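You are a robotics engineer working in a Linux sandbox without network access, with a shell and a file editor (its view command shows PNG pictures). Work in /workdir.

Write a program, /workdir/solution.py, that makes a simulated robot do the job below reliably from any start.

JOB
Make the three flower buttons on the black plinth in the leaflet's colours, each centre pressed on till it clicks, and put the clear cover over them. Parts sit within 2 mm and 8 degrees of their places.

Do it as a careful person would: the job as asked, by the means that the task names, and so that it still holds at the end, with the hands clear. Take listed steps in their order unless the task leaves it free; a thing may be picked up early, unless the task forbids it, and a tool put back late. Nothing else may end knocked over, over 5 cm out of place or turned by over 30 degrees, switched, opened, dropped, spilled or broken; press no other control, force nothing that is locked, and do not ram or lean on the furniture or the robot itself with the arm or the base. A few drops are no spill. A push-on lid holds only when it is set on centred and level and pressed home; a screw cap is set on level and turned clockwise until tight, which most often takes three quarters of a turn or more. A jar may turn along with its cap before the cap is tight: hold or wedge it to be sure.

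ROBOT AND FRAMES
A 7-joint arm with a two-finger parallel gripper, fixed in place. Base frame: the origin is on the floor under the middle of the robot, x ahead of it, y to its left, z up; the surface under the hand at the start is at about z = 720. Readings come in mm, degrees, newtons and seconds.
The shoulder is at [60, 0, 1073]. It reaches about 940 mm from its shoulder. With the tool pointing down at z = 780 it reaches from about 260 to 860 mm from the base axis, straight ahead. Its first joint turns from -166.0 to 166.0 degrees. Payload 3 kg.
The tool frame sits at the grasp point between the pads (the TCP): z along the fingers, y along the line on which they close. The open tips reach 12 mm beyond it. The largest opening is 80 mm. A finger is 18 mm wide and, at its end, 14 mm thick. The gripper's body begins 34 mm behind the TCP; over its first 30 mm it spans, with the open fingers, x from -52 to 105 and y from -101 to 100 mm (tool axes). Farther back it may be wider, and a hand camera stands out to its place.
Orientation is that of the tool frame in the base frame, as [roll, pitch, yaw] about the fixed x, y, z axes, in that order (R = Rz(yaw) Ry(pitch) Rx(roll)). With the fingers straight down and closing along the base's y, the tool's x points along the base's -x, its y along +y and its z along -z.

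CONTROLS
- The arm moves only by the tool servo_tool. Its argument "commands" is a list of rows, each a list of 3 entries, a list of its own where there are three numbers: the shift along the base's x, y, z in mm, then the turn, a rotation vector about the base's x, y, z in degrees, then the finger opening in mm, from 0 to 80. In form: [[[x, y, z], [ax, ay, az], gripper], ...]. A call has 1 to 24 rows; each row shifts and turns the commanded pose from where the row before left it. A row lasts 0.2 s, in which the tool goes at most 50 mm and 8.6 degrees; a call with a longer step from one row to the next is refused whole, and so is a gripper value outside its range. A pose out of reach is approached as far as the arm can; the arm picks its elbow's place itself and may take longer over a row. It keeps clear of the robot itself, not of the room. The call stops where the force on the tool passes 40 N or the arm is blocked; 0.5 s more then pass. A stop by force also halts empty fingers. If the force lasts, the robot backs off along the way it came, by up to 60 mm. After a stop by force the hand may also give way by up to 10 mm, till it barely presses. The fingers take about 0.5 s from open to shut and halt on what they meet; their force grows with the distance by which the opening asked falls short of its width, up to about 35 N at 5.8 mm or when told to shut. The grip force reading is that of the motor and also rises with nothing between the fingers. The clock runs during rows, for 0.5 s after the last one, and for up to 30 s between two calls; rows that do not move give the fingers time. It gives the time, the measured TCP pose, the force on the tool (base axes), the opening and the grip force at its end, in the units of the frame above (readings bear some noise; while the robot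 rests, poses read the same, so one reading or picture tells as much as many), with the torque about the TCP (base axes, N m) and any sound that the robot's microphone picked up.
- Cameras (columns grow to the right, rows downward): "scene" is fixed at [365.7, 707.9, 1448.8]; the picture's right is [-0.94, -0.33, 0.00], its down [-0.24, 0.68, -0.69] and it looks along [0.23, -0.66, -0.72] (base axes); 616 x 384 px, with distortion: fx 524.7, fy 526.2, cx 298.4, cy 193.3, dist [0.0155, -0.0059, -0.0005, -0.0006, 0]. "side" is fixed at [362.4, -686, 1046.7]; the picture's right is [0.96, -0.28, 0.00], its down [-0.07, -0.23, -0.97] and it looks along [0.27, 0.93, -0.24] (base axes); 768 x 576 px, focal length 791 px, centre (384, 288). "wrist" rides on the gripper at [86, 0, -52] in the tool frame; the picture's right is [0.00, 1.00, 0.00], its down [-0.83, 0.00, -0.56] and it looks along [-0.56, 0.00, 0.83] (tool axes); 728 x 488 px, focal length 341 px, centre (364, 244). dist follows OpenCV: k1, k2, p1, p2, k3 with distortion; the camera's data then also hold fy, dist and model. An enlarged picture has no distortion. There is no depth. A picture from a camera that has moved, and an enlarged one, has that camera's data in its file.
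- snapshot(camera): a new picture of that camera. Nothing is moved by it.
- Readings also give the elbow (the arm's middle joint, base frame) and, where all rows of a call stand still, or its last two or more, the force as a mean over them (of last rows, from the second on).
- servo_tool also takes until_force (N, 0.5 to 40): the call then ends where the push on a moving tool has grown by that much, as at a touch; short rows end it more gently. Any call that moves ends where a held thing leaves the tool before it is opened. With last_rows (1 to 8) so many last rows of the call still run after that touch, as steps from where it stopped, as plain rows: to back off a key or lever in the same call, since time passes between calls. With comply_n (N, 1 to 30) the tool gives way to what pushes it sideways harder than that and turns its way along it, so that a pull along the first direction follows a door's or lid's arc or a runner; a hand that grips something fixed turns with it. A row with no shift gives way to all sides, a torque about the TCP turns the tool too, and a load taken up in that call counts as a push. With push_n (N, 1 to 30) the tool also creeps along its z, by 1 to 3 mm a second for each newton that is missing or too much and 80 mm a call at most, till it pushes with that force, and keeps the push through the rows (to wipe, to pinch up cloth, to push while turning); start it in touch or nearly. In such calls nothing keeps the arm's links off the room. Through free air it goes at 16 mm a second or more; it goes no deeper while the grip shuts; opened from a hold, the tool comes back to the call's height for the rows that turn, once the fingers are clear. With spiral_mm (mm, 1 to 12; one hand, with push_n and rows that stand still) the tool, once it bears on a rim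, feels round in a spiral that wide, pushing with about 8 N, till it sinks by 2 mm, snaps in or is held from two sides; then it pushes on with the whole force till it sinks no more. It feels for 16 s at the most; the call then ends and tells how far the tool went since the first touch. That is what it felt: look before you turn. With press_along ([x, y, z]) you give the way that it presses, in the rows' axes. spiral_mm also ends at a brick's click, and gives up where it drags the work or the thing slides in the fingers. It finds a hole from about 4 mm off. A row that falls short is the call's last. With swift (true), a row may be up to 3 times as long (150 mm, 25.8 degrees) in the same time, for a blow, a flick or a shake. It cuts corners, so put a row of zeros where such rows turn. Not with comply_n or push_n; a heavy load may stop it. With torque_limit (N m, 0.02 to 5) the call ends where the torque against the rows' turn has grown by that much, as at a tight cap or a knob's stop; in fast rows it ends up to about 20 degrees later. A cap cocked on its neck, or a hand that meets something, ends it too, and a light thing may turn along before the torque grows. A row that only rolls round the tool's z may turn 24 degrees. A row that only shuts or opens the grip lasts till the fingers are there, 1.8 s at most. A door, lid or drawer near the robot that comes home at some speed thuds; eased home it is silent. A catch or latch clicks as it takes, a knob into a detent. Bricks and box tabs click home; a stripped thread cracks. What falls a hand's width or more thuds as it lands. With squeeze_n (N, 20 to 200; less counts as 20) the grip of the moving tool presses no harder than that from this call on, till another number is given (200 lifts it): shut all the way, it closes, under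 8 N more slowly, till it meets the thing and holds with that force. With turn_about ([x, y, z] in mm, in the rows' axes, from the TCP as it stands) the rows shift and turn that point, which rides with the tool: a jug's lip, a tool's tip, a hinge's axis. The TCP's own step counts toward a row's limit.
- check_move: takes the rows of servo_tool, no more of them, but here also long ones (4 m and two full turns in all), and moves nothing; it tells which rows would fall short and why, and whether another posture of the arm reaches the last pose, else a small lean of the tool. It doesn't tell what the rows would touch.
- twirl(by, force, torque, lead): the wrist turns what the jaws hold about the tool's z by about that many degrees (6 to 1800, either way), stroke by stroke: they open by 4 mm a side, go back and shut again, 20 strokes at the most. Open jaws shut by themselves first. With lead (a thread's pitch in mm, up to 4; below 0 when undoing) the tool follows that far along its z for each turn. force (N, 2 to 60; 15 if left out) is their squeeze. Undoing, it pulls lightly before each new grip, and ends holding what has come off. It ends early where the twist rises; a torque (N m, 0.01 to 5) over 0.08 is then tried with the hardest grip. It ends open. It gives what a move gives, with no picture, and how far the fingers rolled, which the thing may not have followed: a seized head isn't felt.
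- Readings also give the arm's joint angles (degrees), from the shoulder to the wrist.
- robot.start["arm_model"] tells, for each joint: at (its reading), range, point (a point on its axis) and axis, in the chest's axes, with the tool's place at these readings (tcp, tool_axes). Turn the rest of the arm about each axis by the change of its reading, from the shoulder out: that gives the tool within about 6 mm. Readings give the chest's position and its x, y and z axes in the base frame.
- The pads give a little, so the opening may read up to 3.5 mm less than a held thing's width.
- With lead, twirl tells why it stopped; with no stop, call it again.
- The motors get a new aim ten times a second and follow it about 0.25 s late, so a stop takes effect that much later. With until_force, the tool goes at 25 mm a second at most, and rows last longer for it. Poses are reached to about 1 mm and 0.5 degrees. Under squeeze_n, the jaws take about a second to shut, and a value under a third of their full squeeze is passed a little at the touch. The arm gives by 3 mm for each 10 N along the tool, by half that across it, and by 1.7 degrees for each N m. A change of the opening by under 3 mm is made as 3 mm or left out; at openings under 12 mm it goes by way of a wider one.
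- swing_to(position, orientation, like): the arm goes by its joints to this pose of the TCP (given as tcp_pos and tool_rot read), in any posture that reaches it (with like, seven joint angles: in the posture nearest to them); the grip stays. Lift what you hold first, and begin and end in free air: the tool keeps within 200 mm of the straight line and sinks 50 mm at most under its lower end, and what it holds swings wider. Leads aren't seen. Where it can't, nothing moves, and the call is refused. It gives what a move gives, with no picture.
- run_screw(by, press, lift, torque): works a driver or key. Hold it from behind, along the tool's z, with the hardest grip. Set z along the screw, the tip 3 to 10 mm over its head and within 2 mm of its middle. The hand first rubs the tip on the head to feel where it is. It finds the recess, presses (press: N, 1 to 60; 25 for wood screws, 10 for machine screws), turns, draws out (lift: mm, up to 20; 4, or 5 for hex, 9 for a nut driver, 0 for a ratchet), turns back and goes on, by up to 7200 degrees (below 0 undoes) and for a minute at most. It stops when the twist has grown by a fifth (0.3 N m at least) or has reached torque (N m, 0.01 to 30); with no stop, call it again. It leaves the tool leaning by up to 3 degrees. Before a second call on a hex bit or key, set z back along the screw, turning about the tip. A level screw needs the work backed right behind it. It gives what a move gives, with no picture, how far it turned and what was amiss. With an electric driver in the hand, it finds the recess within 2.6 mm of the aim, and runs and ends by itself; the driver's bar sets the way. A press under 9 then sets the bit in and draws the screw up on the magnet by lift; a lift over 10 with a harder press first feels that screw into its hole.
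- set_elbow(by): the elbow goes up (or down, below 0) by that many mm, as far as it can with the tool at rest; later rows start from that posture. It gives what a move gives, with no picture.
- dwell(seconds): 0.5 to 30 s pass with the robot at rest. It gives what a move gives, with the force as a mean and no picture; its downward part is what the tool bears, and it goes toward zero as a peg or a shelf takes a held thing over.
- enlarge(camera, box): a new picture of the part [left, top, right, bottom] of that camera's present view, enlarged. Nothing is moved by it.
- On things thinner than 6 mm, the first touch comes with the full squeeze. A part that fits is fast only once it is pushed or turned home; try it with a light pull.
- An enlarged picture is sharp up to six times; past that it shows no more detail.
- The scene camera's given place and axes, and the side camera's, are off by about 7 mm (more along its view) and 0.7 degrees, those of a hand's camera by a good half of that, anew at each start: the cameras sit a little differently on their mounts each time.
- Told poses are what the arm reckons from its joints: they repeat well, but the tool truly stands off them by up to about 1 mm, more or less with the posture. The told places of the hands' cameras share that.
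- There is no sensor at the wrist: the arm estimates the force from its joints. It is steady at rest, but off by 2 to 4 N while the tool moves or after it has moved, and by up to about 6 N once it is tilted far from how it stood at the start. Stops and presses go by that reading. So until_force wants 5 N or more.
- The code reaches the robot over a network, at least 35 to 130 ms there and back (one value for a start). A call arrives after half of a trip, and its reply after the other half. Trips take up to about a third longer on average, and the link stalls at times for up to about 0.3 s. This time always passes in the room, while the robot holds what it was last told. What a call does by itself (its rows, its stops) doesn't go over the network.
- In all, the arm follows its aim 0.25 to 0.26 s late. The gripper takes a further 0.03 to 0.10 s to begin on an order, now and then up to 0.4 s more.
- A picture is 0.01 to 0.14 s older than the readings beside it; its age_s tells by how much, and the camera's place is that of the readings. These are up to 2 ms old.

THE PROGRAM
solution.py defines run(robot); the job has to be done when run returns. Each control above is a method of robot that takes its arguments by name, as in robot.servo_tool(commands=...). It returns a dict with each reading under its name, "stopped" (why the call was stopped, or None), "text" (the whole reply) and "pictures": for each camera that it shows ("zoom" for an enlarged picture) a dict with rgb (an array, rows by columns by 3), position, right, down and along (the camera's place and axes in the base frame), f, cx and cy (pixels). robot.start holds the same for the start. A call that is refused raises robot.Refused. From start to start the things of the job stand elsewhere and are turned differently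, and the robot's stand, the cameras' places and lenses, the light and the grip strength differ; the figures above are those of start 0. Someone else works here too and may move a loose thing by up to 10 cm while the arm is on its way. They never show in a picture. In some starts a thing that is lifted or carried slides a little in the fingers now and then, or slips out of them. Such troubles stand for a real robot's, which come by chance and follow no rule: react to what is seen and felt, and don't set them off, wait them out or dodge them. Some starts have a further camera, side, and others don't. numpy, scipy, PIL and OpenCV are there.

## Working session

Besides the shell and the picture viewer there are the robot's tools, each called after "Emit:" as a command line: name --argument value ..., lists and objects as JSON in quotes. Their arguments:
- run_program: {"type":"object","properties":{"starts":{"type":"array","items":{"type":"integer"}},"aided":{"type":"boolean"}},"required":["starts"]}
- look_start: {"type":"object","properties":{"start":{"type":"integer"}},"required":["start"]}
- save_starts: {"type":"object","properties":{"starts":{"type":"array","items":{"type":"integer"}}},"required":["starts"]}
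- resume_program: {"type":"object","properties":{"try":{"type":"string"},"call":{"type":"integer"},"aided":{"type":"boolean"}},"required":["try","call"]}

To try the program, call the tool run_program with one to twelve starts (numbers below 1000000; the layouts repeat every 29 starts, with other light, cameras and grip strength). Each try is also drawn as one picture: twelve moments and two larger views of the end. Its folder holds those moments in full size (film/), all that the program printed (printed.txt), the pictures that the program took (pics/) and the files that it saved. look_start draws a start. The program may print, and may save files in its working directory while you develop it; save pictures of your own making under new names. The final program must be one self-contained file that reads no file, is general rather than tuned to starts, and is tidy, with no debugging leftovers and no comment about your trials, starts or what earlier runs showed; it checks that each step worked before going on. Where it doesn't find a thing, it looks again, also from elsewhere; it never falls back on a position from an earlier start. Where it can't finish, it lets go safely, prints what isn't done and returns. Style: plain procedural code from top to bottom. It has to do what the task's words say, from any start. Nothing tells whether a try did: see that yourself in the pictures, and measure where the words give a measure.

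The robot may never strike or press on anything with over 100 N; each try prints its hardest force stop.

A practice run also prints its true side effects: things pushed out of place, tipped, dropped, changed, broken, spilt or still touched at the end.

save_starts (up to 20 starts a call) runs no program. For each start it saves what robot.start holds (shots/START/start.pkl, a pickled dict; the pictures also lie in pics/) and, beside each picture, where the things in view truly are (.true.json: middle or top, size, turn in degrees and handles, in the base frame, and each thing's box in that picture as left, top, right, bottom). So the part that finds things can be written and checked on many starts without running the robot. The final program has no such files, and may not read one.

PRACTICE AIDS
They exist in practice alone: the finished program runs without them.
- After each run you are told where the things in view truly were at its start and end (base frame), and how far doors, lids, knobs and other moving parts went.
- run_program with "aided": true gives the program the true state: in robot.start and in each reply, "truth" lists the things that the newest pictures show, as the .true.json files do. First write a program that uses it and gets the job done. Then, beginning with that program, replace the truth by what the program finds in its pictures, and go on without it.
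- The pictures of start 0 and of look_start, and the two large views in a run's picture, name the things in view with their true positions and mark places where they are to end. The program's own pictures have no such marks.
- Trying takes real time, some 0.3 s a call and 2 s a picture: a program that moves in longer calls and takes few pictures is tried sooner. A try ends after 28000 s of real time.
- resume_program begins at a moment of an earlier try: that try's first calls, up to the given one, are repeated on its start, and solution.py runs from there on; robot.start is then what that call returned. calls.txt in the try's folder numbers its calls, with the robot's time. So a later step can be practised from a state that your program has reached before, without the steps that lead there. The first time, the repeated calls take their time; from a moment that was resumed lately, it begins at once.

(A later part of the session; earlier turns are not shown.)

Emit:
run_program --starts '[0,1,2,3,4,5,6,7,9]' --aided true

```text
start 0: the program ran to its end; ended at 91 s after 81 calls; force stops 0; side effects: none; picture: runs/012_start0/film.png
truly, at the start (base frame, mm): sample plinth middle [544.0, 162.0, 733.0], turned 0.0 degrees; button back middle [706.0, 70.0, 730.0], turned -160.0 degrees; large orange petal ring middle [598.0, 338.0, 742.0], turned -87.0 degrees; small white petal ring middle [678.0, 273.0, 742.0], turned -56.0 degrees; button back middle [639.0, 46.0, 730.0], turned 107.0 degrees; large pink petal ring middle [674.0, 342.0, 742.0], turned -70.0 degrees; small yellow petal ring middle [528.0, 265.0, 742.0], turned -39.0 degrees; button back middle [745.0, -133.0, 730.0], turned -66.0 degrees; large green petal ring middle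 [524.0, 334.0, 742.0], turned -53.0 degrees; small red petal ring middle [603.0, 269.0, 742.0], turned -22.0 degrees; clear cover middle [774.0, 109.0, 737.0], turned -86.0 degrees; button centre middle [782.0, -63.0, 725.0], turned -152.0 degrees; button centre middle [671.0, -112.0, 725.0], turned -86.0 degrees; button centre middle [825.0, -109.0, 725.0], turned -112.0 degrees; parts rail middle [665.0, -45.0, 729.0], turned 0.0 degrees; green sieve middle [580.0, -207.0, 734.0], turned -81.0 degrees
truly, at the end (base frame, mm): sample plinth middle [544.0, 162.0, 733.0], turned 0.0 degrees; button back middle [706.0, 70.0, 730.0], turned -160.0 degrees; large orange petal ring middle [598.0, 338.0, 742.0], turned -87.0 degrees; small white petal ring middle [678.0, 273.0, 742.0], turned -56.0 degrees; button back middle [639.0, 46.0, 730.0], turned 107.0 degrees; large pink petal ring middle [674.0, 342.0, 742.0], turned -70.0 degrees; small yellow petal ring middle [528.0, 265.0, 742.0], turned -39.0 degrees; button back middle [745.0, -133.0, 730.0], turned -66.0 degrees; large green petal ring middle [524.0, 334.0, 742.0], turned -53.0 degrees; small red petal ring middle [603.0, 269.0, 742.0], turned -22.0 degrees; clear cover middle [774.0, 109.0, 737.0], turned -86.0 degrees; button centre middle [782.0, -63.0, 725.0], turned -152.0 degrees; button centre middle [671.0, -112.0, 725.0], turned -86.0 degrees; button centre middle [825.0, -109.0, 725.0], turned -112.0 degrees; leaflet middle [925.0, 129.0, 853.0], turned -89.0 degrees; parts rail middle [665.0, -45.0, 729.0], turned 0.0 degrees

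start 1: the program ran to its end; ended at 98 s after 81 calls; force stops 0; side effects: none; picture: runs/012_start1/film.png
truly, at the start (base frame, mm): sample plinth middle [588.0, 104.0, 733.0], turned 120.0 degrees; button back middle [804.0, -44.0, 730.0], turned -98.0 degrees; large orange petal ring middle [589.0, 375.0, 742.0], turned -62.0 degrees; small white petal ring middle [689.0, 350.0, 742.0], turned -31.0 degrees; button back middle [591.0, -87.0, 730.0], turned -117.0 degrees; large pink petal ring middle [656.0, 411.0, 742.0], turned -45.0 degrees; small yellow petal ring middle [557.0, 279.0, 742.0], turned -14.0 degrees; button back middle [802.0, -150.0, 730.0], turned 88.0 degrees; large green petal ring middle [524.0, 340.0, 742.0], turned -28.0 degrees; small red petal ring middle [623.0, 315.0, 742.0], turned 3.0 degrees; clear cover middle [774.0, 116.0, 737.0], turned -79.0 degrees; button centre middle [771.0, -133.0, 725.0], turned 82.0 degrees; button centre middle [507.0, -43.0, 725.0], turned -105.0 degrees; button centre middle [466.0, 47.0, 725.0], turned -14.0 degrees; green sieve middle [580.0, -207.0, 734.0], turned -81.0 degrees; orange sieve middle [580.0, -327.0, 734.0], turned -96.0 degrees
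truly, at the end (base frame, mm): sample plinth middle [588.0, 104.0, 733.0], turned 120.0 degrees; button back middle [804.0, -44.0, 730.0], turned -98.0 degrees; large orange petal ring middle [589.0, 375.0, 742.0], turned -62.0 degrees; small white petal ring middle [689.0, 350.0, 742.0], turned -31.0 degrees; button back middle [591.0, -87.0, 730.0], turned -117.0 degrees; large pink petal ring middle [656.0, 411.0, 742.0], turned -45.0 degrees; small yellow petal ring middle [557.0, 279.0, 742.0], turned -14.0 degrees; button back middle [802.0, -150.0, 730.0], turned 88.0 degrees; large green petal ring middle [524.0, 340.0, 742.0], turned -28.0 degrees; small red petal ring middle [623.0, 315.0, 742.0], turned 3.0 degrees; clear cover middle [774.0, 116.0, 737.0], turned -79.0 degrees; button centre middle [771.0, -133.0, 725.0], turned 82.0 degrees; button centre middle [507.0, -43.0, 725.0], turned -105.0 degrees; button centre middle [466.0, 47.0, 725.0], turned -14.0 degrees; leaflet middle [940.0, 131.0, 853.0], turned -87.0 degrees; parts rail middle [665.0, -45.0, 729.0], turned 0.0 degrees

start 2: the program ran to its end; ended at 96 s after 81 calls; force stops 0; side effects: none; picture: runs/012_start2/film.png
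truly, at the start (base frame, mm): sample plinth middle [761.0, 124.0, 733.0], turned -4.0 degrees; button back middle [561.0, -46.0, 730.0], turned 47.0 degrees; large orange petal ring middle [709.0, 417.0, 742.0], turned -68.0 degrees; small white petal ring middle [805.0, 381.0, 742.0], turned -37.0 degrees; button back middle [765.0, 238.0, 730.0], turned 143.0 degrees; large pink petal ring middle [778.0, 445.0, 742.0], turned -51.0 degrees; small yellow petal ring middle [666.0, 325.0, 742.0], turned -20.0 degrees; button back middle [805.0, 0.0, 730.0], turned 38.0 degrees; large green petal ring middle [640.0, 389.0, 742.0], turned -34.0 degrees; small red petal ring middle [735.0, 353.0, 742.0], turned -3.0 degrees; clear cover middle [583.0, 148.0, 737.0], turned -93.0 degrees; button centre middle [719.0, 216.0, 725.0], turned 105.0 degrees; button centre middle [863.0, 42.0, 725.0], turned -18.0 degrees; button centre middle [824.0, 200.0, 725.0], turned -25.0 degrees; peg board middle [721.0, 387.0, 733.0], turned -68.0 degrees
truly, at the end (base frame, mm): sample plinth middle [761.0, 124.0, 733.0], turned -4.0 degrees; button back middle [561.0, -46.0, 730.0], turned 47.0 degrees; large orange petal ring middle [709.0, 417.0, 742.0], turned -68.0 degrees; small white petal ring middle [805.0, 381.0, 742.0], turned -37.0 degrees; button back middle [765.0, 238.0, 730.0], turned 143.0 degrees; large pink petal ring middle [778.0, 445.0, 742.0], turned -51.0 degrees; small yellow petal ring middle [666.0, 325.0, 742.0], turned -20.0 degrees; button back middle [805.0, 0.0, 730.0], turned 38.0 degrees; large green petal ring middle [640.0, 389.0, 742.0], turned -34.0 degrees; small red petal ring middle [735.0, 353.0, 742.0], turned -3.0 degrees; clear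 cover middle [583.0, 148.0, 737.0], turned -93.0 degrees; button centre middle [719.0, 216.0, 725.0], turned 105.0 degrees; button centre middle [863.0, 42.0, 725.0], turned -18.0 degrees; button centre middle [824.0, 200.0, 725.0], turned -25.0 degrees; green sieve middle [630.0, -157.0, 734.0], turned -81.0 degrees; parts rail middle [739.0, 32.0, 729.0], turned 2.0 degrees

start 3: the program ran to its end; ended at 90 s after 81 calls; force stops 0; side effects: none; picture: runs/012_start3/film.png
truly, at the start (base frame, mm): sample plinth middle [698.0, 102.0, 733.0], turned -91.0 degrees; button back middle [697.0, -130.0, 730.0], turned 171.0 degrees; large orange petal ring middle [715.0, 322.0, 742.0], turned -87.0 degrees; small white petal ring middle [794.0, 257.0, 742.0], turned -56.0 degrees; button back middle [595.0, 30.0, 730.0], turned -75.0 degrees; large pink petal ring middle [790.0, 326.0, 742.0], turned -70.0 degrees; small yellow petal ring middle [645.0, 248.0, 742.0], turned -39.0 degrees; button back middle [591.0, -21.0, 730.0], turned -40.0 degrees; large green petal ring middle [641.0, 318.0, 742.0], turned -53.0 degrees; small red petal ring middle [720.0, 253.0, 742.0], turned -22.0 degrees; clear cover middle [806.0, 85.0, 737.0], turned -95.0 degrees; button centre middle [474.0, 92.0, 725.0], turned 80.0 degrees; button centre middle [550.0, 34.0, 725.0], turned 68.0 degrees; button centre middle [694.0, -112.0, 725.0], turned -66.0 degrees; green sieve middle [630.0, -207.0, 734.0], turned -81.0 degrees; parts rail middle [715.0, -45.0, 729.0], turned 0.0 degrees
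truly, at the end (base frame, mm): sample plinth middle [698.0, 102.0, 733.0], turned -91.0 degrees; button back middle [697.0, -130.0, 730.0], turned 171.0 degrees; large orange petal ring middle [715.0, 322.0, 742.0], turned -87.0 degrees; small white petal ring middle [794.0, 257.0, 742.0], turned -56.0 degrees; button back middle [595.0, 30.0, 730.0], turned -75.0 degrees; large pink petal ring middle [790.0, 326.0, 742.0], turned -70.0 degrees; small yellow petal ring middle [645.0, 248.0, 742.0], turned -39.0 degrees; button back middle [591.0, -21.0, 730.0], turned -40.0 degrees; large green petal ring middle [641.0, 318.0, 742.0], turned -53.0 degrees; small red petal ring middle [720.0, 253.0, 742.0], turned -22.0 degrees; clear cover middle [806.0, 85.0, 737.0], turned -95.0 degrees; button centre middle [474.0, 92.0, 725.0], turned 80.0 degrees; button centre middle [550.0, 34.0, 725.0], turned 68.0 degrees; button centre middle [694.0, -112.0, 725.0], turned -66.0 degrees; sieve lid middle [750.0, -207.0, 737.0], turned -90.0 degrees; parts rail middle [715.0, -45.0, 729.0], turned 0.0 degrees

start 4: the program ran to its end; ended at 91 s after 81 calls; force stops 0; side effects: none; picture: runs/012_start4/film.png
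truly, at the start (base frame, mm): sample plinth middle [695.0, 10.0, 733.0], turned -90.0 degrees; button back middle [823.0, -170.0, 730.0], turned 102.0 degrees; large orange petal ring middle [733.0, 225.0, 742.0], turned -88.0 degrees; small white petal ring middle [811.0, 158.0, 742.0], turned -57.0 degrees; button back middle [587.0, 125.0, 730.0], turned 115.0 degrees; large pink petal ring middle [808.0, 228.0, 742.0], turned -71.0 degrees; small yellow petal ring middle [661.0, 153.0, 742.0], turned -40.0 degrees; button back middle [713.0, -188.0, 730.0], turned -48.0 degrees; large green petal ring middle [659.0, 222.0, 742.0], turned -54.0 degrees; small red petal ring middle [736.0, 156.0, 742.0], turned -23.0 degrees; clear cover middle [820.0, 10.0, 737.0], turned -92.0 degrees; button centre middle [549.0, 19.0, 725.0], turned 176.0 degrees; button centre middle [617.0, -79.0, 725.0], turned -157.0 degrees; button centre middle [760.0, 38.0, 725.0], turned 160.0 degrees; green sieve middle [630.0, -307.0, 734.0], turned -81.0 degrees; parts rail middle [715.0, -145.0, 729.0], turned 0.0 degrees
truly, at the end (base frame, mm): sample plinth middle [695.0, 10.0, 733.0], turned -90.0 degrees; button back middle [823.0, -170.0, 730.0], turned 102.0 degrees; large orange petal ring middle [733.0, 225.0, 742.0], turned -88.0 degrees; small white petal ring middle [811.0, 158.0, 742.0], turned -57.0 degrees; button back middle [587.0, 125.0, 730.0], turned 115.0 degrees; large pink petal ring middle [808.0, 228.0, 742.0], turned -71.0 degrees; small yellow petal ring middle [661.0, 153.0, 742.0], turned -40.0 degrees; button back middle [713.0, -188.0, 730.0], turned -48.0 degrees; large green petal ring middle [659.0, 222.0, 742.0], turned -54.0 degrees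; small red petal ring middle [736.0, 156.0, 742.0], turned -23.0 degrees; clear cover middle [820.0, 10.0, 737.0], turned -92.0 degrees; button centre middle [549.0, 19.0, 725.0], turned 176.0 degrees; button centre middle [617.0, -79.0, 725.0], turned -157.0 degrees; button centre middle [760.0, 38.0, 725.0], turned 160.0 degrees; parts rail middle [715.0, -145.0, 729.0], turned 0.0 degrees; sieve lid middle [750.0, -307.0, 737.0], turned -90.0 degrees

start 5: the program ran to its end; ended at 88 s after 81 calls; force stops 0; side effects: none; picture: runs/012_start5/film.png
truly, at the start (base frame, mm): sample plinth middle [699.0, 56.0, 733.0], turned -91.0 degrees; button back middle [626.0, -23.0, 730.0], turned 57.0 degrees; large orange petal ring middle [650.0, 326.0, 742.0], turned -91.0 degrees; small white petal ring middle [725.0, 256.0, 742.0], turned -60.0 degrees; button back middle [606.0, 92.0, 730.0], turned 8.0 degrees; large pink petal ring middle [726.0, 325.0, 742.0], turned -74.0 degrees; small yellow petal ring middle [575.0, 258.0, 742.0], turned -43.0 degrees; button back middle [579.0, 186.0, 730.0], turned 88.0 degrees; large green petal ring middle [576.0, 327.0, 742.0], turned -57.0 degrees; small red petal ring middle [650.0, 257.0, 742.0], turned -26.0 degrees; clear cover middle [817.0, 32.0, 737.0], turned -92.0 degrees; button centre middle [765.0, -139.0, 725.0], turned 140.0 degrees; button centre middle [619.0, -141.0, 725.0], turned 138.0 degrees; button centre middle [595.0, -85.0, 725.0], turned 112.0 degrees; peg board middle [650.0, 293.0, 733.0], turned -91.0 degrees
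truly, at the end (base frame, mm): sample plinth middle [699.0, 56.0, 733.0], turned -91.0 degrees; button back middle [626.0, -23.0, 730.0], turned 57.0 degrees; large orange petal ring middle [650.0, 326.0, 742.0], turned -91.0 degrees; small white petal ring middle [725.0, 256.0, 742.0], turned -60.0 degrees; button back middle [606.0, 92.0, 730.0], turned 8.0 degrees; large pink petal ring middle [726.0, 325.0, 742.0], turned -74.0 degrees; small yellow petal ring middle [575.0, 258.0, 742.0], turned -43.0 degrees; button back middle [579.0, 186.0, 730.0], turned 88.0 degrees; large green petal ring middle [576.0, 327.0, 742.0], turned -57.0 degrees; small red petal ring middle [650.0, 257.0, 742.0], turned -26.0 degrees; clear cover middle [817.0, 32.0, 737.0], turned -92.0 degrees; button centre middle [765.0, -139.0, 725.0], turned 140.0 degrees; button centre middle [619.0, -141.0, 725.0], turned 138.0 degrees; button centre middle [595.0, -85.0, 725.0], turned 112.0 degrees; parts rail middle [715.0, -95.0, 729.0], turned 0.0 degrees; green sieve middle [630.0, -257.0, 734.0], turned -81.0 degrees

start 6: the program ran to its end; ended at 66 s after 82 calls; force stops 0; side effects: none; picture: runs/012_start6/film.png
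truly, at the start (base frame, mm): sample plinth middle [198.0, 572.0, 733.0], turned 89.0 degrees; button back middle [443.0, 573.0, 730.0], turned 77.0 degrees; large orange petal ring middle [-32.0, 650.0, 742.0], turned 24.0 degrees; small white petal ring middle [0.0, 748.0, 742.0], turned 55.0 degrees; button back middle [408.0, 776.0, 730.0], turned -165.0 degrees; large pink petal ring middle [-63.0, 719.0, 742.0], turned 41.0 degrees; small yellow petal ring middle [61.0, 611.0, 742.0], turned 72.0 degrees; button back middle [333.0, 580.0, 730.0], turned -17.0 degrees; large green petal ring middle [-2.0, 583.0, 742.0], turned 58.0 degrees; small red petal ring middle [30.0, 679.0, 742.0], turned 89.0 degrees; clear cover middle [202.0, 773.0, 737.0], turned 5.0 degrees; button centre middle [282.0, 558.0, 725.0], turned -145.0 degrees; button centre middle [283.0, 451.0, 725.0], turned -37.0 degrees; button centre middle [350.0, 678.0, 725.0], turned 15.0 degrees
truly, at the end (base frame, mm): sample plinth middle [198.0, 572.0, 733.0], turned 89.0 degrees; button back middle [443.0, 573.0, 730.0], turned 77.0 degrees; large orange petal ring middle [-32.0, 650.0, 742.0], turned 24.0 degrees; small white petal ring middle [0.0, 748.0, 742.0], turned 55.0 degrees; button back middle [408.0, 776.0, 730.0], turned -165.0 degrees; large pink petal ring middle [-63.0, 719.0, 742.0], turned 41.0 degrees; small yellow petal ring middle [61.0, 611.0, 742.0], turned 72.0 degrees; button back middle [333.0, 580.0, 730.0], turned -17.0 degrees; large green petal ring middle [-2.0, 583.0, 742.0], turned 58.0 degrees; small red petal ring middle [30.0, 679.0, 742.0], turned 89.0 degrees; clear cover middle [202.0, 773.0, 737.0], turned 5.0 degrees; button centre middle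 [282.0, 558.0, 725.0], turned -145.0 degrees; button centre middle [283.0, 451.0, 725.0], turned -37.0 degrees; button centre middle [350.0, 678.0, 725.0], turned 15.0 degrees; peg board middle [-2.0, 664.0, 733.0], turned 24.0 degrees; parts rail middle [395.0, 665.0, 729.0], turned 90.0 degrees

start 7: the program ran to its end; ended at 95 s after 79 calls; force stops 0; side effects: none; picture: runs/012_start7/film.png
truly, at the start (base frame, mm): sample plinth middle [558.0, 225.0, 733.0], turned 29.0 degrees; button back middle [733.0, -21.0, 730.0], turned 75.0 degrees; large orange petal ring middle [668.0, 471.0, 742.0], turned -105.0 degrees; small white petal ring middle [723.0, 384.0, 742.0], turned -74.0 degrees; button back middle [815.0, 94.0, 730.0], turned 168.0 degrees; large pink petal ring middle [741.0, 451.0, 742.0], turned -88.0 degrees; small yellow petal ring middle [578.0, 423.0, 742.0], turned -57.0 degrees; button back middle [550.0, 93.0, 730.0], turned 61.0 degrees; large green petal ring middle [596.0, 490.0, 742.0], turned -71.0 degrees; small red petal ring middle [651.0, 404.0, 742.0], turned -40.0 degrees; clear cover middle [736.0, 181.0, 737.0], turned -89.0 degrees; button centre middle [682.0, 11.0, 725.0], turned 135.0 degrees; button centre middle [801.0, -23.0, 725.0], turned 96.0 degrees; button centre middle [785.0, 45.0, 725.0], turned -7.0 degrees; green sieve middle [580.0, -107.0, 734.0], turned -81.0 degrees; parts rail middle [665.0, 55.0, 729.0], turned 0.0 degrees
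truly, at the end (base frame, mm): sample plinth middle [496.0, 215.0, 733.0], turned 29.0 degrees; button back middle [733.0, -21.0, 730.0], turned 75.0 degrees; large orange petal ring middle [668.0, 471.0, 742.0], turned -105.0 degrees; small white petal ring middle [723.0, 384.0, 742.0], turned -74.0 degrees; button back middle [815.0, 94.0, 730.0], turned 168.0 degrees; large pink petal ring middle [741.0, 451.0, 742.0], turned -88.0 degrees; small yellow petal ring middle [578.0, 423.0, 742.0], turned -57.0 degrees; button back middle [550.0, 93.0, 730.0], turned 61.0 degrees; large green petal ring middle [596.0, 490.0, 742.0], turned -71.0 degrees; small red petal ring middle [651.0, 404.0, 742.0], turned -40.0 degrees; clear cover middle [736.0, 181.0, 737.0], turned -89.0 degrees; button centre middle [682.0, 11.0, 725.0], turned 135.0 degrees; button centre middle [801.0, -23.0, 725.0], turned 96.0 degrees; button centre middle [785.0, 45.0, 725.0], turned -7.0 degrees; parts rail middle [665.0, 55.0, 729.0], turned 0.0 degrees; sieve lid middle [700.0, -107.0, 737.0], turned -90.0 degrees

start 9: the program ran to its end; ended at 104 s after 81 calls; force stops 0; side effects: none; picture: runs/012_start9/film.png
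truly, at the start (base frame, mm): sample plinth middle [510.0, 114.0, 733.0], turned 170.0 degrees; button back middle [595.0, -91.0, 730.0], turned -7.0 degrees; large orange petal ring middle [555.0, 360.0, 742.0], turned -53.0 degrees; small white petal ring middle [657.0, 349.0, 742.0], turned -22.0 degrees; button back middle [760.0, -118.0, 730.0], turned -95.0 degrees; large pink petal ring middle [615.0, 405.0, 742.0], turned -36.0 degrees; small yellow petal ring middle [537.0, 260.0, 742.0], turned -5.0 degrees; button back middle [530.0, -41.0, 730.0], turned -30.0 degrees; large green petal ring middle [495.0, 316.0, 742.0], turned -19.0 degrees; small red petal ring middle [597.0, 305.0, 742.0], turned 12.0 degrees; clear cover middle [777.0, 167.0, 737.0], turned -90.0 degrees; button centre middle [664.0, 52.0, 725.0], turned -150.0 degrees; button centre middle [715.0, 7.0, 725.0], turned 146.0 degrees; button centre middle [806.0, -16.0, 725.0], turned 19.0 degrees
truly, at the end (base frame, mm): sample plinth middle [510.0, 114.0, 733.0], turned 170.0 degrees; button back middle [595.0, -91.0, 730.0], turned -7.0 degrees; large orange petal ring middle [555.0, 360.0, 742.0], turned -53.0 degrees; small white petal ring middle [657.0, 349.0, 742.0], turned -22.0 degrees; button back middle [760.0, -118.0, 730.0], turned -95.0 degrees; large pink petal ring middle [615.0, 405.0, 742.0], turned -36.0 degrees; small yellow petal ring middle [537.0, 260.0, 742.0], turned -5.0 degrees; button back middle [530.0, -41.0, 730.0], turned -30.0 degrees; large green petal ring middle [495.0, 316.0, 742.0], turned -19.0 degrees; small red petal ring middle [597.0, 305.0, 742.0], turned 12.0 degrees; clear cover middle [777.0, 167.0, 737.0], turned -90.0 degrees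; button centre middle [664.0, 52.0, 725.0], turned -150.0 degrees; button centre middle [792.0, 14.0, 725.0], turned 122.0 degrees; button centre middle [806.0, -16.0, 725.0], turned 19.0 degrees; parts rail middle [665.0, -45.0, 729.0], turned 0.0 degrees; sieve lid middle [700.0, -207.0, 737.0], turned -90.0 degrees
```

Emit:
run_program --starts '[10,11,12,13,15,16,17,18,19]' --aided true

```text
start 10: the program ran to its end; ended at 99 s after 81 calls; force stops 0; side effects: none; picture: runs/013_start10/film.png
truly, at the start (base frame, mm): sample plinth middle [634.0, 115.0, 733.0], turned -96.0 degrees; button back middle [807.0, 0.0, 730.0], turned 0.0 degrees; large orange petal ring middle [575.0, 373.0, 742.0], turned -77.0 degrees; small white petal ring middle [665.0, 323.0, 742.0], turned -46.0 degrees; button back middle [732.0, -82.0, 730.0], turned -83.0 degrees; large pink petal ring middle [648.0, 390.0, 742.0], turned -60.0 degrees; small yellow petal ring middle [519.0, 288.0, 742.0], turned -29.0 degrees; button back middle [511.0, 13.0, 730.0], turned 143.0 degrees; large green petal ring middle [503.0, 356.0, 742.0], turned -43.0 degrees; small red petal ring middle [592.0, 306.0, 742.0], turned -12.0 degrees; clear cover middle [761.0, 152.0, 737.0], turned -77.0 degrees; button centre middle [816.0, -147.0, 725.0], turned 70.0 degrees; button centre middle [549.0, 158.0, 725.0], turned 136.0 degrees; button centre middle [710.0, 13.0, 725.0], turned 129.0 degrees
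truly, at the end (base frame, mm): sample plinth middle [634.0, 115.0, 733.0], turned -96.0 degrees; button back middle [807.0, 0.0, 730.0], turned 0.0 degrees; large orange petal ring middle [575.0, 373.0, 742.0], turned -77.0 degrees; small white petal ring middle [665.0, 323.0, 742.0], turned -46.0 degrees; button back middle [732.0, -82.0, 730.0], turned -83.0 degrees; large pink petal ring middle [648.0, 390.0, 742.0], turned -60.0 degrees; small yellow petal ring middle [519.0, 288.0, 742.0], turned -29.0 degrees; button back middle [511.0, 13.0, 730.0], turned 143.0 degrees; large green petal ring middle [503.0, 356.0, 742.0], turned -43.0 degrees; small red petal ring middle [592.0, 306.0, 742.0], turned -12.0 degrees; clear cover middle [761.0, 152.0, 737.0], turned -77.0 degrees; button centre middle [816.0, -147.0, 725.0], turned 70.0 degrees; button centre middle [549.0, 158.0, 725.0], turned 136.0 degrees; button centre middle [710.0, 13.0, 725.0], turned 129.0 degrees; leaflet middle [945.0, 113.0, 853.0], turned -91.0 degrees; parts rail middle [665.0, -45.0, 729.0], turned 0.0 degrees

start 11: the program ran to its end; ended at 93 s after 81 calls; force stops 0; side effects: none; picture: runs/013_start11/film.png
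truly, at the start (base frame, mm): sample plinth middle [467.0, -66.0, 733.0], turned 90.0 degrees; button back middle [523.0, -206.0, 730.0], turned 104.0 degrees; large orange petal ring middle [607.0, 188.0, 742.0], turned -128.0 degrees; small white petal ring middle [624.0, 87.0, 742.0], turned -97.0 degrees; button back middle [682.0, -170.0, 730.0], turned -17.0 degrees; large pink petal ring middle [666.0, 142.0, 742.0], turned -111.0 degrees; small yellow petal ring middle [505.0, 178.0, 742.0], turned -80.0 degrees; button back middle [647.0, 14.0, 730.0], turned 65.0 degrees; large green petal ring middle [548.0, 234.0, 742.0], turned -94.0 degrees; small red petal ring middle [565.0, 133.0, 742.0], turned -63.0 degrees; clear cover middle [771.0, 7.0, 737.0], turned -93.0 degrees; button centre middle [658.0, -69.0, 725.0], turned 131.0 degrees; button centre middle [779.0, -209.0, 725.0], turned -63.0 degrees; button centre middle [653.0, -23.0, 725.0], turned -97.0 degrees; peg board middle [587.0, 162.0, 733.0], turned -128.0 degrees
truly, at the end (base frame, mm): sample plinth middle [467.0, -66.0, 733.0], turned 90.0 degrees; button back middle [523.0, -206.0, 730.0], turned 104.0 degrees; large orange petal ring middle [607.0, 188.0, 742.0], turned -128.0 degrees; small white petal ring middle [624.0, 87.0, 742.0], turned -97.0 degrees; button back middle [682.0, -170.0, 730.0], turned -17.0 degrees; large pink petal ring middle [666.0, 142.0, 742.0], turned -111.0 degrees; small yellow petal ring middle [505.0, 178.0, 742.0], turned -80.0 degrees; button back middle [647.0, 14.0, 730.0], turned 65.0 degrees; large green petal ring middle [548.0, 234.0, 742.0], turned -94.0 degrees; small red petal ring middle [565.0, 133.0, 742.0], turned -63.0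 degrees; clear cover middle [771.0, 7.0, 737.0], turned -93.0 degrees; button centre middle [658.0, -69.0, 725.0], turned 131.0 degrees; button centre middle [779.0, -209.0, 725.0], turned -63.0 degrees; button centre middle [653.0, -23.0, 725.0], turned -97.0 degrees; green sieve middle [580.0, -307.0, 734.0], turned -81.0 degrees; sieve lid middle [700.0, -307.0, 737.0], turned -90.0 degrees

start 12: the program ran to its end; ended at 93 s after 81 calls; force stops 0; side effects: none; picture: runs/013_start12/film.png
truly, at the start (base frame, mm): sample plinth middle [652.0, 124.0, 733.0], turned -86.0 degrees; button back middle [527.0, -23.0, 730.0], turned -112.0 degrees; large orange petal ring middle [653.0, 388.0, 742.0], turned -91.0 degrees; small white petal ring middle [728.0, 318.0, 742.0], turned -60.0 degrees; button back middle [798.0, -12.0, 730.0], turned 161.0 degrees; large pink petal ring middle [729.0, 388.0, 742.0], turned -74.0 degrees; small yellow petal ring middle [578.0, 320.0, 742.0], turned -43.0 degrees; button back middle [576.0, 101.0, 730.0], turned 71.0 degrees; large green petal ring middle [579.0, 390.0, 742.0], turned -57.0 degrees; small red petal ring middle [653.0, 319.0, 742.0], turned -26.0 degrees; clear cover middle [765.0, 112.0, 737.0], turned -97.0 degrees; button centre middle [736.0, -99.0, 725.0], turned 137.0 degrees; button centre middle [497.0, 122.0, 725.0], turned -173.0 degrees; button centre middle [506.0, 18.0, 725.0], turned -169.0 degrees; peg board middle [653.0, 356.0, 733.0], turned -91.0 degrees
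truly, at the end (base frame, mm): sample plinth middle [652.0, 124.0, 733.0], turned -86.0 degrees; button back middle [527.0, -23.0, 730.0], turned -112.0 degrees; large orange petal ring middle [653.0, 388.0, 742.0], turned -91.0 degrees; small white petal ring middle [728.0, 318.0, 742.0], turned -60.0 degrees; button back middle [798.0, -12.0, 730.0], turned 161.0 degrees; large pink petal ring middle [729.0, 388.0, 742.0], turned -74.0 degrees; small yellow petal ring middle [578.0, 320.0, 742.0], turned -43.0 degrees; button back middle [576.0, 101.0, 730.0], turned 71.0 degrees; large green petal ring middle [579.0, 390.0, 742.0], turned -57.0 degrees; small red petal ring middle [653.0, 319.0, 742.0], turned -26.0 degrees; clear cover middle [765.0, 112.0, 737.0], turned -97.0 degrees; button centre middle [736.0, -99.0, 725.0], turned 137.0 degrees; button centre middle [497.0, 122.0, 725.0], turned -173.0 degrees; button centre middle [506.0, 18.0, 725.0], turned -169.0 degrees; parts rail middle [665.0, -45.0, 729.0], turned 0.0 degrees; green sieve middle [580.0, -207.0, 734.0], turned -81.0 degrees

start 13: the program ran to its end; ended at 91 s after 81 calls; force stops 0; side effects: none; picture: runs/013_start13/film.png
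truly, at the start (base frame, mm): sample plinth middle [723.0, 69.0, 733.0], turned -88.0 degrees; button back middle [894.0, -100.0, 730.0], turned -88.0 degrees; large orange petal ring middle [741.0, 333.0, 742.0], turned -89.0 degrees; small white petal ring middle [818.0, 265.0, 742.0], turned -58.0 degrees; button back middle [642.0, 202.0, 730.0], turned 130.0 degrees; large pink petal ring middle [816.0, 334.0, 742.0], turned -72.0 degrees; small yellow petal ring middle [668.0, 263.0, 742.0], turned -41.0 degrees; button back middle [767.0, -167.0, 730.0], turned -138.0 degrees; large green petal ring middle [667.0, 332.0, 742.0], turned -55.0 degrees; small red petal ring middle [743.0, 264.0, 742.0], turned -24.0 degrees; clear cover middle [854.0, 96.0, 737.0], turned -73.0 degrees; button centre middle [852.0, -41.0, 725.0], turned -73.0 degrees; button centre middle [600.0, -154.0, 725.0], turned 48.0 degrees; button centre middle [614.0, -14.0, 725.0], turned -135.0 degrees; parts rail middle [765.0, -95.0, 729.0], turned 0.0 degrees
truly, at the end (base frame, mm): sample plinth middle [723.0, 69.0, 733.0], turned -88.0 degrees; button back middle [894.0, -100.0, 730.0], turned -88.0 degrees; large orange petal ring middle [741.0, 333.0, 742.0], turned -89.0 degrees; small white petal ring middle [818.0, 265.0, 742.0], turned -58.0 degrees; button back middle [642.0, 202.0, 730.0], turned 130.0 degrees; large pink petal ring middle [816.0, 334.0, 742.0], turned -72.0 degrees; small yellow petal ring middle [668.0, 263.0, 742.0], turned -41.0 degrees; button back middle [767.0, -167.0, 730.0], turned -138.0 degrees; large green petal ring middle [667.0, 332.0, 742.0], turned -55.0 degrees; small red petal ring middle [743.0, 264.0, 742.0], turned -24.0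 degrees; clear cover middle [854.0, 96.0, 737.0], turned -73.0 degrees; button centre middle [852.0, -41.0, 725.0], turned -73.0 degrees; button centre middle [600.0, -154.0, 725.0], turned 48.0 degrees; button centre middle [614.0, -14.0, 725.0], turned -135.0 degrees; parts rail middle [765.0, -95.0, 729.0], turned 0.0 degrees; sieve lid middle [800.0, -257.0, 737.0], turned -90.0 degrees

start 15: the program ran to its end; ended at 95 s after 81 calls; force stops 0; side effects: none; picture: runs/013_start15/film.png
truly, at the start (base frame, mm): sample plinth middle [709.0, -8.0, 733.0], turned -93.0 degrees; button back middle [840.0, 18.0, 730.0], turned -171.0 degrees; large orange petal ring middle [734.0, 237.0, 742.0], turned -83.0 degrees; small white petal ring middle [818.0, 177.0, 742.0], turned -52.0 degrees; button back middle [809.0, -193.0, 730.0], turned -170.0 degrees; large pink petal ring middle [809.0, 246.0, 742.0], turned -66.0 degrees; small yellow petal ring middle [669.0, 159.0, 742.0], turned -35.0 degrees; button back middle [856.0, -102.0, 730.0], turned 114.0 degrees; large green petal ring middle [661.0, 228.0, 742.0], turned -49.0 degrees; small red petal ring middle [744.0, 169.0, 742.0], turned -18.0 degrees; clear cover middle [540.0, -29.0, 737.0], turned -77.0 degrees; button centre middle [466.0, -102.0, 725.0], turned -65.0 degrees; button centre middle [628.0, -194.0, 725.0], turned -65.0 degrees; button centre middle [549.0, -181.0, 725.0], turned -46.0 degrees; peg board middle [738.0, 205.0, 733.0], turned -83.0 degrees
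truly, at the end (base frame, mm): sample plinth middle [770.0, 26.0, 733.0], turned -95.0 degrees; button back middle [840.0, 18.0, 730.0], turned -171.0 degrees; large orange petal ring middle [734.0, 237.0, 742.0], turned -83.0 degrees; small white petal ring middle [818.0, 177.0, 742.0], turned -52.0 degrees; button back middle [809.0, -193.0, 730.0], turned -170.0 degrees; large pink petal ring middle [809.0, 246.0, 742.0], turned -66.0 degrees; small yellow petal ring middle [669.0, 159.0, 742.0], turned -35.0 degrees; button back middle [856.0, -102.0, 730.0], turned 114.0 degrees; large green petal ring middle [661.0, 228.0, 742.0], turned -49.0 degrees; small red petal ring middle [744.0, 169.0, 742.0], turned -18.0 degrees; clear cover middle [540.0, -29.0, 737.0], turned -77.0 degrees; button centre middle [466.0, -102.0, 725.0], turned -65.0 degrees; button centre middle [628.0, -194.0, 725.0], turned -65.0 degrees; button centre middle [549.0, -181.0, 725.0], turned -46.0 degrees; leaflet middle [986.0, 25.0, 853.0], turned -89.0 degrees; parts rail middle [715.0, -145.0, 729.0], turned 0.0 degrees

start 16: the program ran to its end; ended at 94 s after 81 calls; force stops 0; side effects: none; picture: runs/013_start16/film.png
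truly, at the start (base frame, mm): sample plinth middle [676.0, 74.0, 733.0], turned -95.0 degrees; button back middle [825.0, -225.0, 730.0], turned -102.0 degrees; large orange petal ring middle [706.0, 314.0, 742.0], turned -102.0 degrees; small white petal ring middle [765.0, 230.0, 742.0], turned -71.0 degrees; button back middle [648.0, -136.0, 730.0], turned -114.0 degrees; large pink petal ring middle [780.0, 298.0, 742.0], turned -85.0 degrees; small yellow petal ring middle [619.0, 262.0, 742.0], turned -54.0 degrees; button back middle [596.0, 12.0, 730.0], turned 173.0 degrees; large green petal ring middle [634.0, 330.0, 742.0], turned -68.0 degrees; small red petal ring middle [692.0, 246.0, 742.0], turned -37.0 degrees; clear cover middle [798.0, 90.0, 737.0], turned -108.0 degrees; button centre middle [810.0, -153.0, 725.0], turned -136.0 degrees; button centre middle [845.0, -73.0, 725.0], turned -50.0 degrees; button centre middle [650.0, -179.0, 725.0], turned -102.0 degrees; peg board middle [699.0, 282.0, 733.0], turned -102.0 degrees
truly, at the end (base frame, mm): sample plinth middle [676.0, 74.0, 733.0], turned -95.0 degrees; button back middle [825.0, -225.0, 730.0], turned -102.0 degrees; large orange petal ring middle [706.0, 314.0, 742.0], turned -102.0 degrees; small white petal ring middle [765.0, 230.0, 742.0], turned -71.0 degrees; button back middle [648.0, -136.0, 730.0], turned -114.0 degrees; large pink petal ring middle [780.0, 298.0, 742.0], turned -85.0 degrees; small yellow petal ring middle [619.0, 262.0, 742.0], turned -54.0 degrees; button back middle [596.0, 12.0, 730.0], turned 173.0 degrees; large green petal ring middle [634.0, 330.0, 742.0], turned -68.0 degrees; small red petal ring middle [692.0, 246.0, 742.0], turned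 -37.0 degrees; clear cover middle [798.0, 90.0, 737.0], turned -108.0 degrees; button centre middle [810.0, -153.0, 725.0], turned -136.0 degrees; button centre middle [845.0, -73.0, 725.0], turned -50.0 degrees; button centre middle [650.0, -179.0, 725.0], turned -102.0 degrees; sieve lid middle [750.0, -257.0, 737.0], turned -90.0 degrees; parts rail middle [715.0, -95.0, 729.0], turned 0.0 degrees

start 17: the program ran to its end; ended at 94 s after 81 calls; force stops 0; side effects: none; picture: runs/013_start17/film.png
truly, at the start (base frame, mm): sample plinth middle [580.0, 144.0, 733.0], turned 44.0 degrees; button back middle [635.0, -38.0, 730.0], turned -121.0 degrees; large orange petal ring middle [585.0, 395.0, 742.0], turned -106.0 degrees; small white petal ring middle [638.0, 308.0, 742.0], turned -75.0 degrees; button back middle [797.0, -108.0, 730.0], turned -18.0 degrees; large pink petal ring middle [657.0, 374.0, 742.0], turned -89.0 degrees; small yellow petal ring middle [494.0, 349.0, 742.0], turned -58.0 degrees; button back middle [782.0, 32.0, 730.0], turned 141.0 degrees; large green petal ring middle [513.0, 416.0, 742.0], turned -72.0 degrees; small red petal ring middle [566.0, 329.0, 742.0], turned -41.0 degrees; clear cover middle [746.0, 231.0, 737.0], turned -91.0 degrees; button centre middle [709.0, -39.0, 725.0], turned -39.0 degrees; button centre middle [408.0, 62.0, 725.0], turned -53.0 degrees; button centre middle [537.0, -61.0, 725.0], turned 174.0 degrees; peg board middle [576.0, 364.0, 733.0], turned -106.0 degrees
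truly, at the end (base frame, mm): sample plinth middle [580.0, 144.0, 733.0], turned 44.0 degrees; button back middle [635.0, -38.0, 730.0], turned -121.0 degrees; large orange petal ring middle [585.0, 395.0, 742.0], turned -106.0 degrees; small white petal ring middle [638.0, 308.0, 742.0], turned -75.0 degrees; button back middle [797.0, -108.0, 730.0], turned -18.0 degrees; large pink petal ring middle [657.0, 374.0, 742.0], turned -89.0 degrees; small yellow petal ring middle [494.0, 349.0, 742.0], turned -58.0 degrees; button back middle [782.0, 32.0, 730.0], turned 141.0 degrees; large green petal ring middle [513.0, 416.0, 742.0], turned -72.0 degrees; small red petal ring middle [566.0, 329.0, 742.0], turned -41.0 degrees; clear cover middle [746.0, 231.0, 737.0], turned -91.0 degrees; button centre middle [709.0, -39.0, 725.0], turned -39.0 degrees; button centre middle [408.0, 62.0, 725.0], turned -53.0 degrees; button centre middle [537.0, -61.0, 725.0], turned 174.0 degrees; parts rail middle [665.0, 5.0, 729.0], turned 0.0 degrees; sieve lid middle [700.0, -157.0, 737.0], turned -90.0 degrees

start 18: the program ran to its end; ended at 98 s after 81 calls; force stops 0; side effects: none; picture: runs/013_start18/film.png
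truly, at the start (base frame, mm): sample plinth middle [624.0, 68.0, 733.0], turned -177.0 degrees; button back middle [901.0, -160.0, 730.0], turned 118.0 degrees; large orange petal ring middle [725.0, 225.0, 742.0], turned -89.0 degrees; small white petal ring middle [802.0, 157.0, 742.0], turned -58.0 degrees; button back middle [909.0, -108.0, 730.0], turned 62.0 degrees; large pink petal ring middle [801.0, 226.0, 742.0], turned -72.0 degrees; small yellow petal ring middle [652.0, 155.0, 742.0], turned -41.0 degrees; button back middle [775.0, 67.0, 730.0], turned -34.0 degrees; large green petal ring middle [651.0, 224.0, 742.0], turned -55.0 degrees; small red petal ring middle [727.0, 156.0, 742.0], turned -24.0 degrees; clear cover middle [870.0, 24.0, 737.0], turned -90.0 degrees; button centre middle [749.0, -89.0, 725.0], turned 22.0 degrees; button centre middle [800.0, -61.0, 725.0], turned 81.0 degrees; button centre middle [736.0, -18.0, 725.0], turned -115.0 degrees
truly, at the end (base frame, mm): sample plinth middle [624.0, 68.0, 733.0], turned -177.0 degrees; button back middle [901.0, -160.0, 730.0], turned 118.0 degrees; large orange petal ring middle [725.0, 225.0, 742.0], turned -89.0 degrees; small white petal ring middle [802.0, 157.0, 742.0], turned -58.0 degrees; button back middle [909.0, -108.0, 730.0], turned 62.0 degrees; large pink petal ring middle [801.0, 226.0, 742.0], turned -72.0 degrees; small yellow petal ring middle [652.0, 155.0, 742.0], turned -41.0 degrees; button back middle [775.0, 67.0, 730.0], turned -34.0 degrees; large green petal ring middle [651.0, 224.0, 742.0], turned -55.0 degrees; small red petal ring middle [727.0, 156.0, 742.0], turned -24.0 degrees; clear cover middle [870.0, 24.0, 737.0], turned -90.0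 degrees; button centre middle [749.0, -89.0, 725.0], turned 22.0 degrees; button centre middle [800.0, -61.0, 725.0], turned 81.0 degrees; button centre middle [736.0, -18.0, 725.0], turned -115.0 degrees; parts rail middle [765.0, -145.0, 729.0], turned 0.0 degrees; sieve lid middle [800.0, -307.0, 737.0], turned -90.0 degrees

start 19: the program ran to its end; ended at 94 s after 81 calls; force stops 0; side effects: none; picture: runs/013_start19/film.png
truly, at the start (base frame, mm): sample plinth middle [524.0, 186.0, 733.0], turned 177.0 degrees; button back middle [513.0, 34.0, 730.0], turned 47.0 degrees; large orange petal ring middle [595.0, 470.0, 742.0], turned -111.0 degrees; small white petal ring middle [641.0, 379.0, 742.0], turned -80.0 degrees; button back middle [554.0, 99.0, 730.0], turned -156.0 degrees; large pink petal ring middle [665.0, 444.0, 742.0], turned -94.0 degrees; small yellow petal ring middle [501.0, 432.0, 742.0], turned -63.0 degrees; button back middle [511.0, 270.0, 730.0], turned 58.0 degrees; large green petal ring middle [525.0, 497.0, 742.0], turned -77.0 degrees; small red petal ring middle [571.0, 405.0, 742.0], turned -46.0 degrees; clear cover middle [770.0, 210.0, 737.0], turned -92.0 degrees; button centre middle [807.0, 20.0, 725.0], turned 147.0 degrees; button centre middle [672.0, 150.0, 725.0], turned 79.0 degrees; button centre middle [705.0, -10.0, 725.0], turned 165.0 degrees; peg board middle [583.0, 440.0, 733.0], turned -111.0 degrees; parts rail middle [665.0, 55.0, 729.0], turned 0.0 degrees
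truly, at the end (base frame, mm): sample plinth middle [524.0, 186.0, 733.0], turned 177.0 degrees; button back middle [513.0, 34.0, 730.0], turned 47.0 degrees; large orange petal ring middle [595.0, 470.0, 742.0], turned -111.0 degrees; small white petal ring middle [641.0, 379.0, 742.0], turned -80.0 degrees; button back middle [554.0, 99.0, 730.0], turned -156.0 degrees; large pink petal ring middle [665.0, 444.0, 742.0], turned -94.0 degrees; small yellow petal ring middle [501.0, 432.0, 742.0], turned -63.0 degrees; button back middle [511.0, 270.0, 730.0], turned 58.0 degrees; large green petal ring middle [525.0, 497.0, 742.0], turned -77.0 degrees; small red petal ring middle [571.0, 405.0, 742.0], turned -46.0 degrees; clear cover middle [770.0, 210.0, 737.0], turned -92.0 degrees; button centre middle [807.0, 20.0, 725.0], turned 147.0 degrees; button centre middle [672.0, 150.0, 725.0], turned 79.0 degrees; button centre middle [705.0, -10.0, 725.0], turned 165.0 degrees; parts rail middle [665.0, 55.0, 729.0], turned 0.0 degrees; green sieve middle [580.0, -107.0, 734.0], turned -81.0 degrees
```

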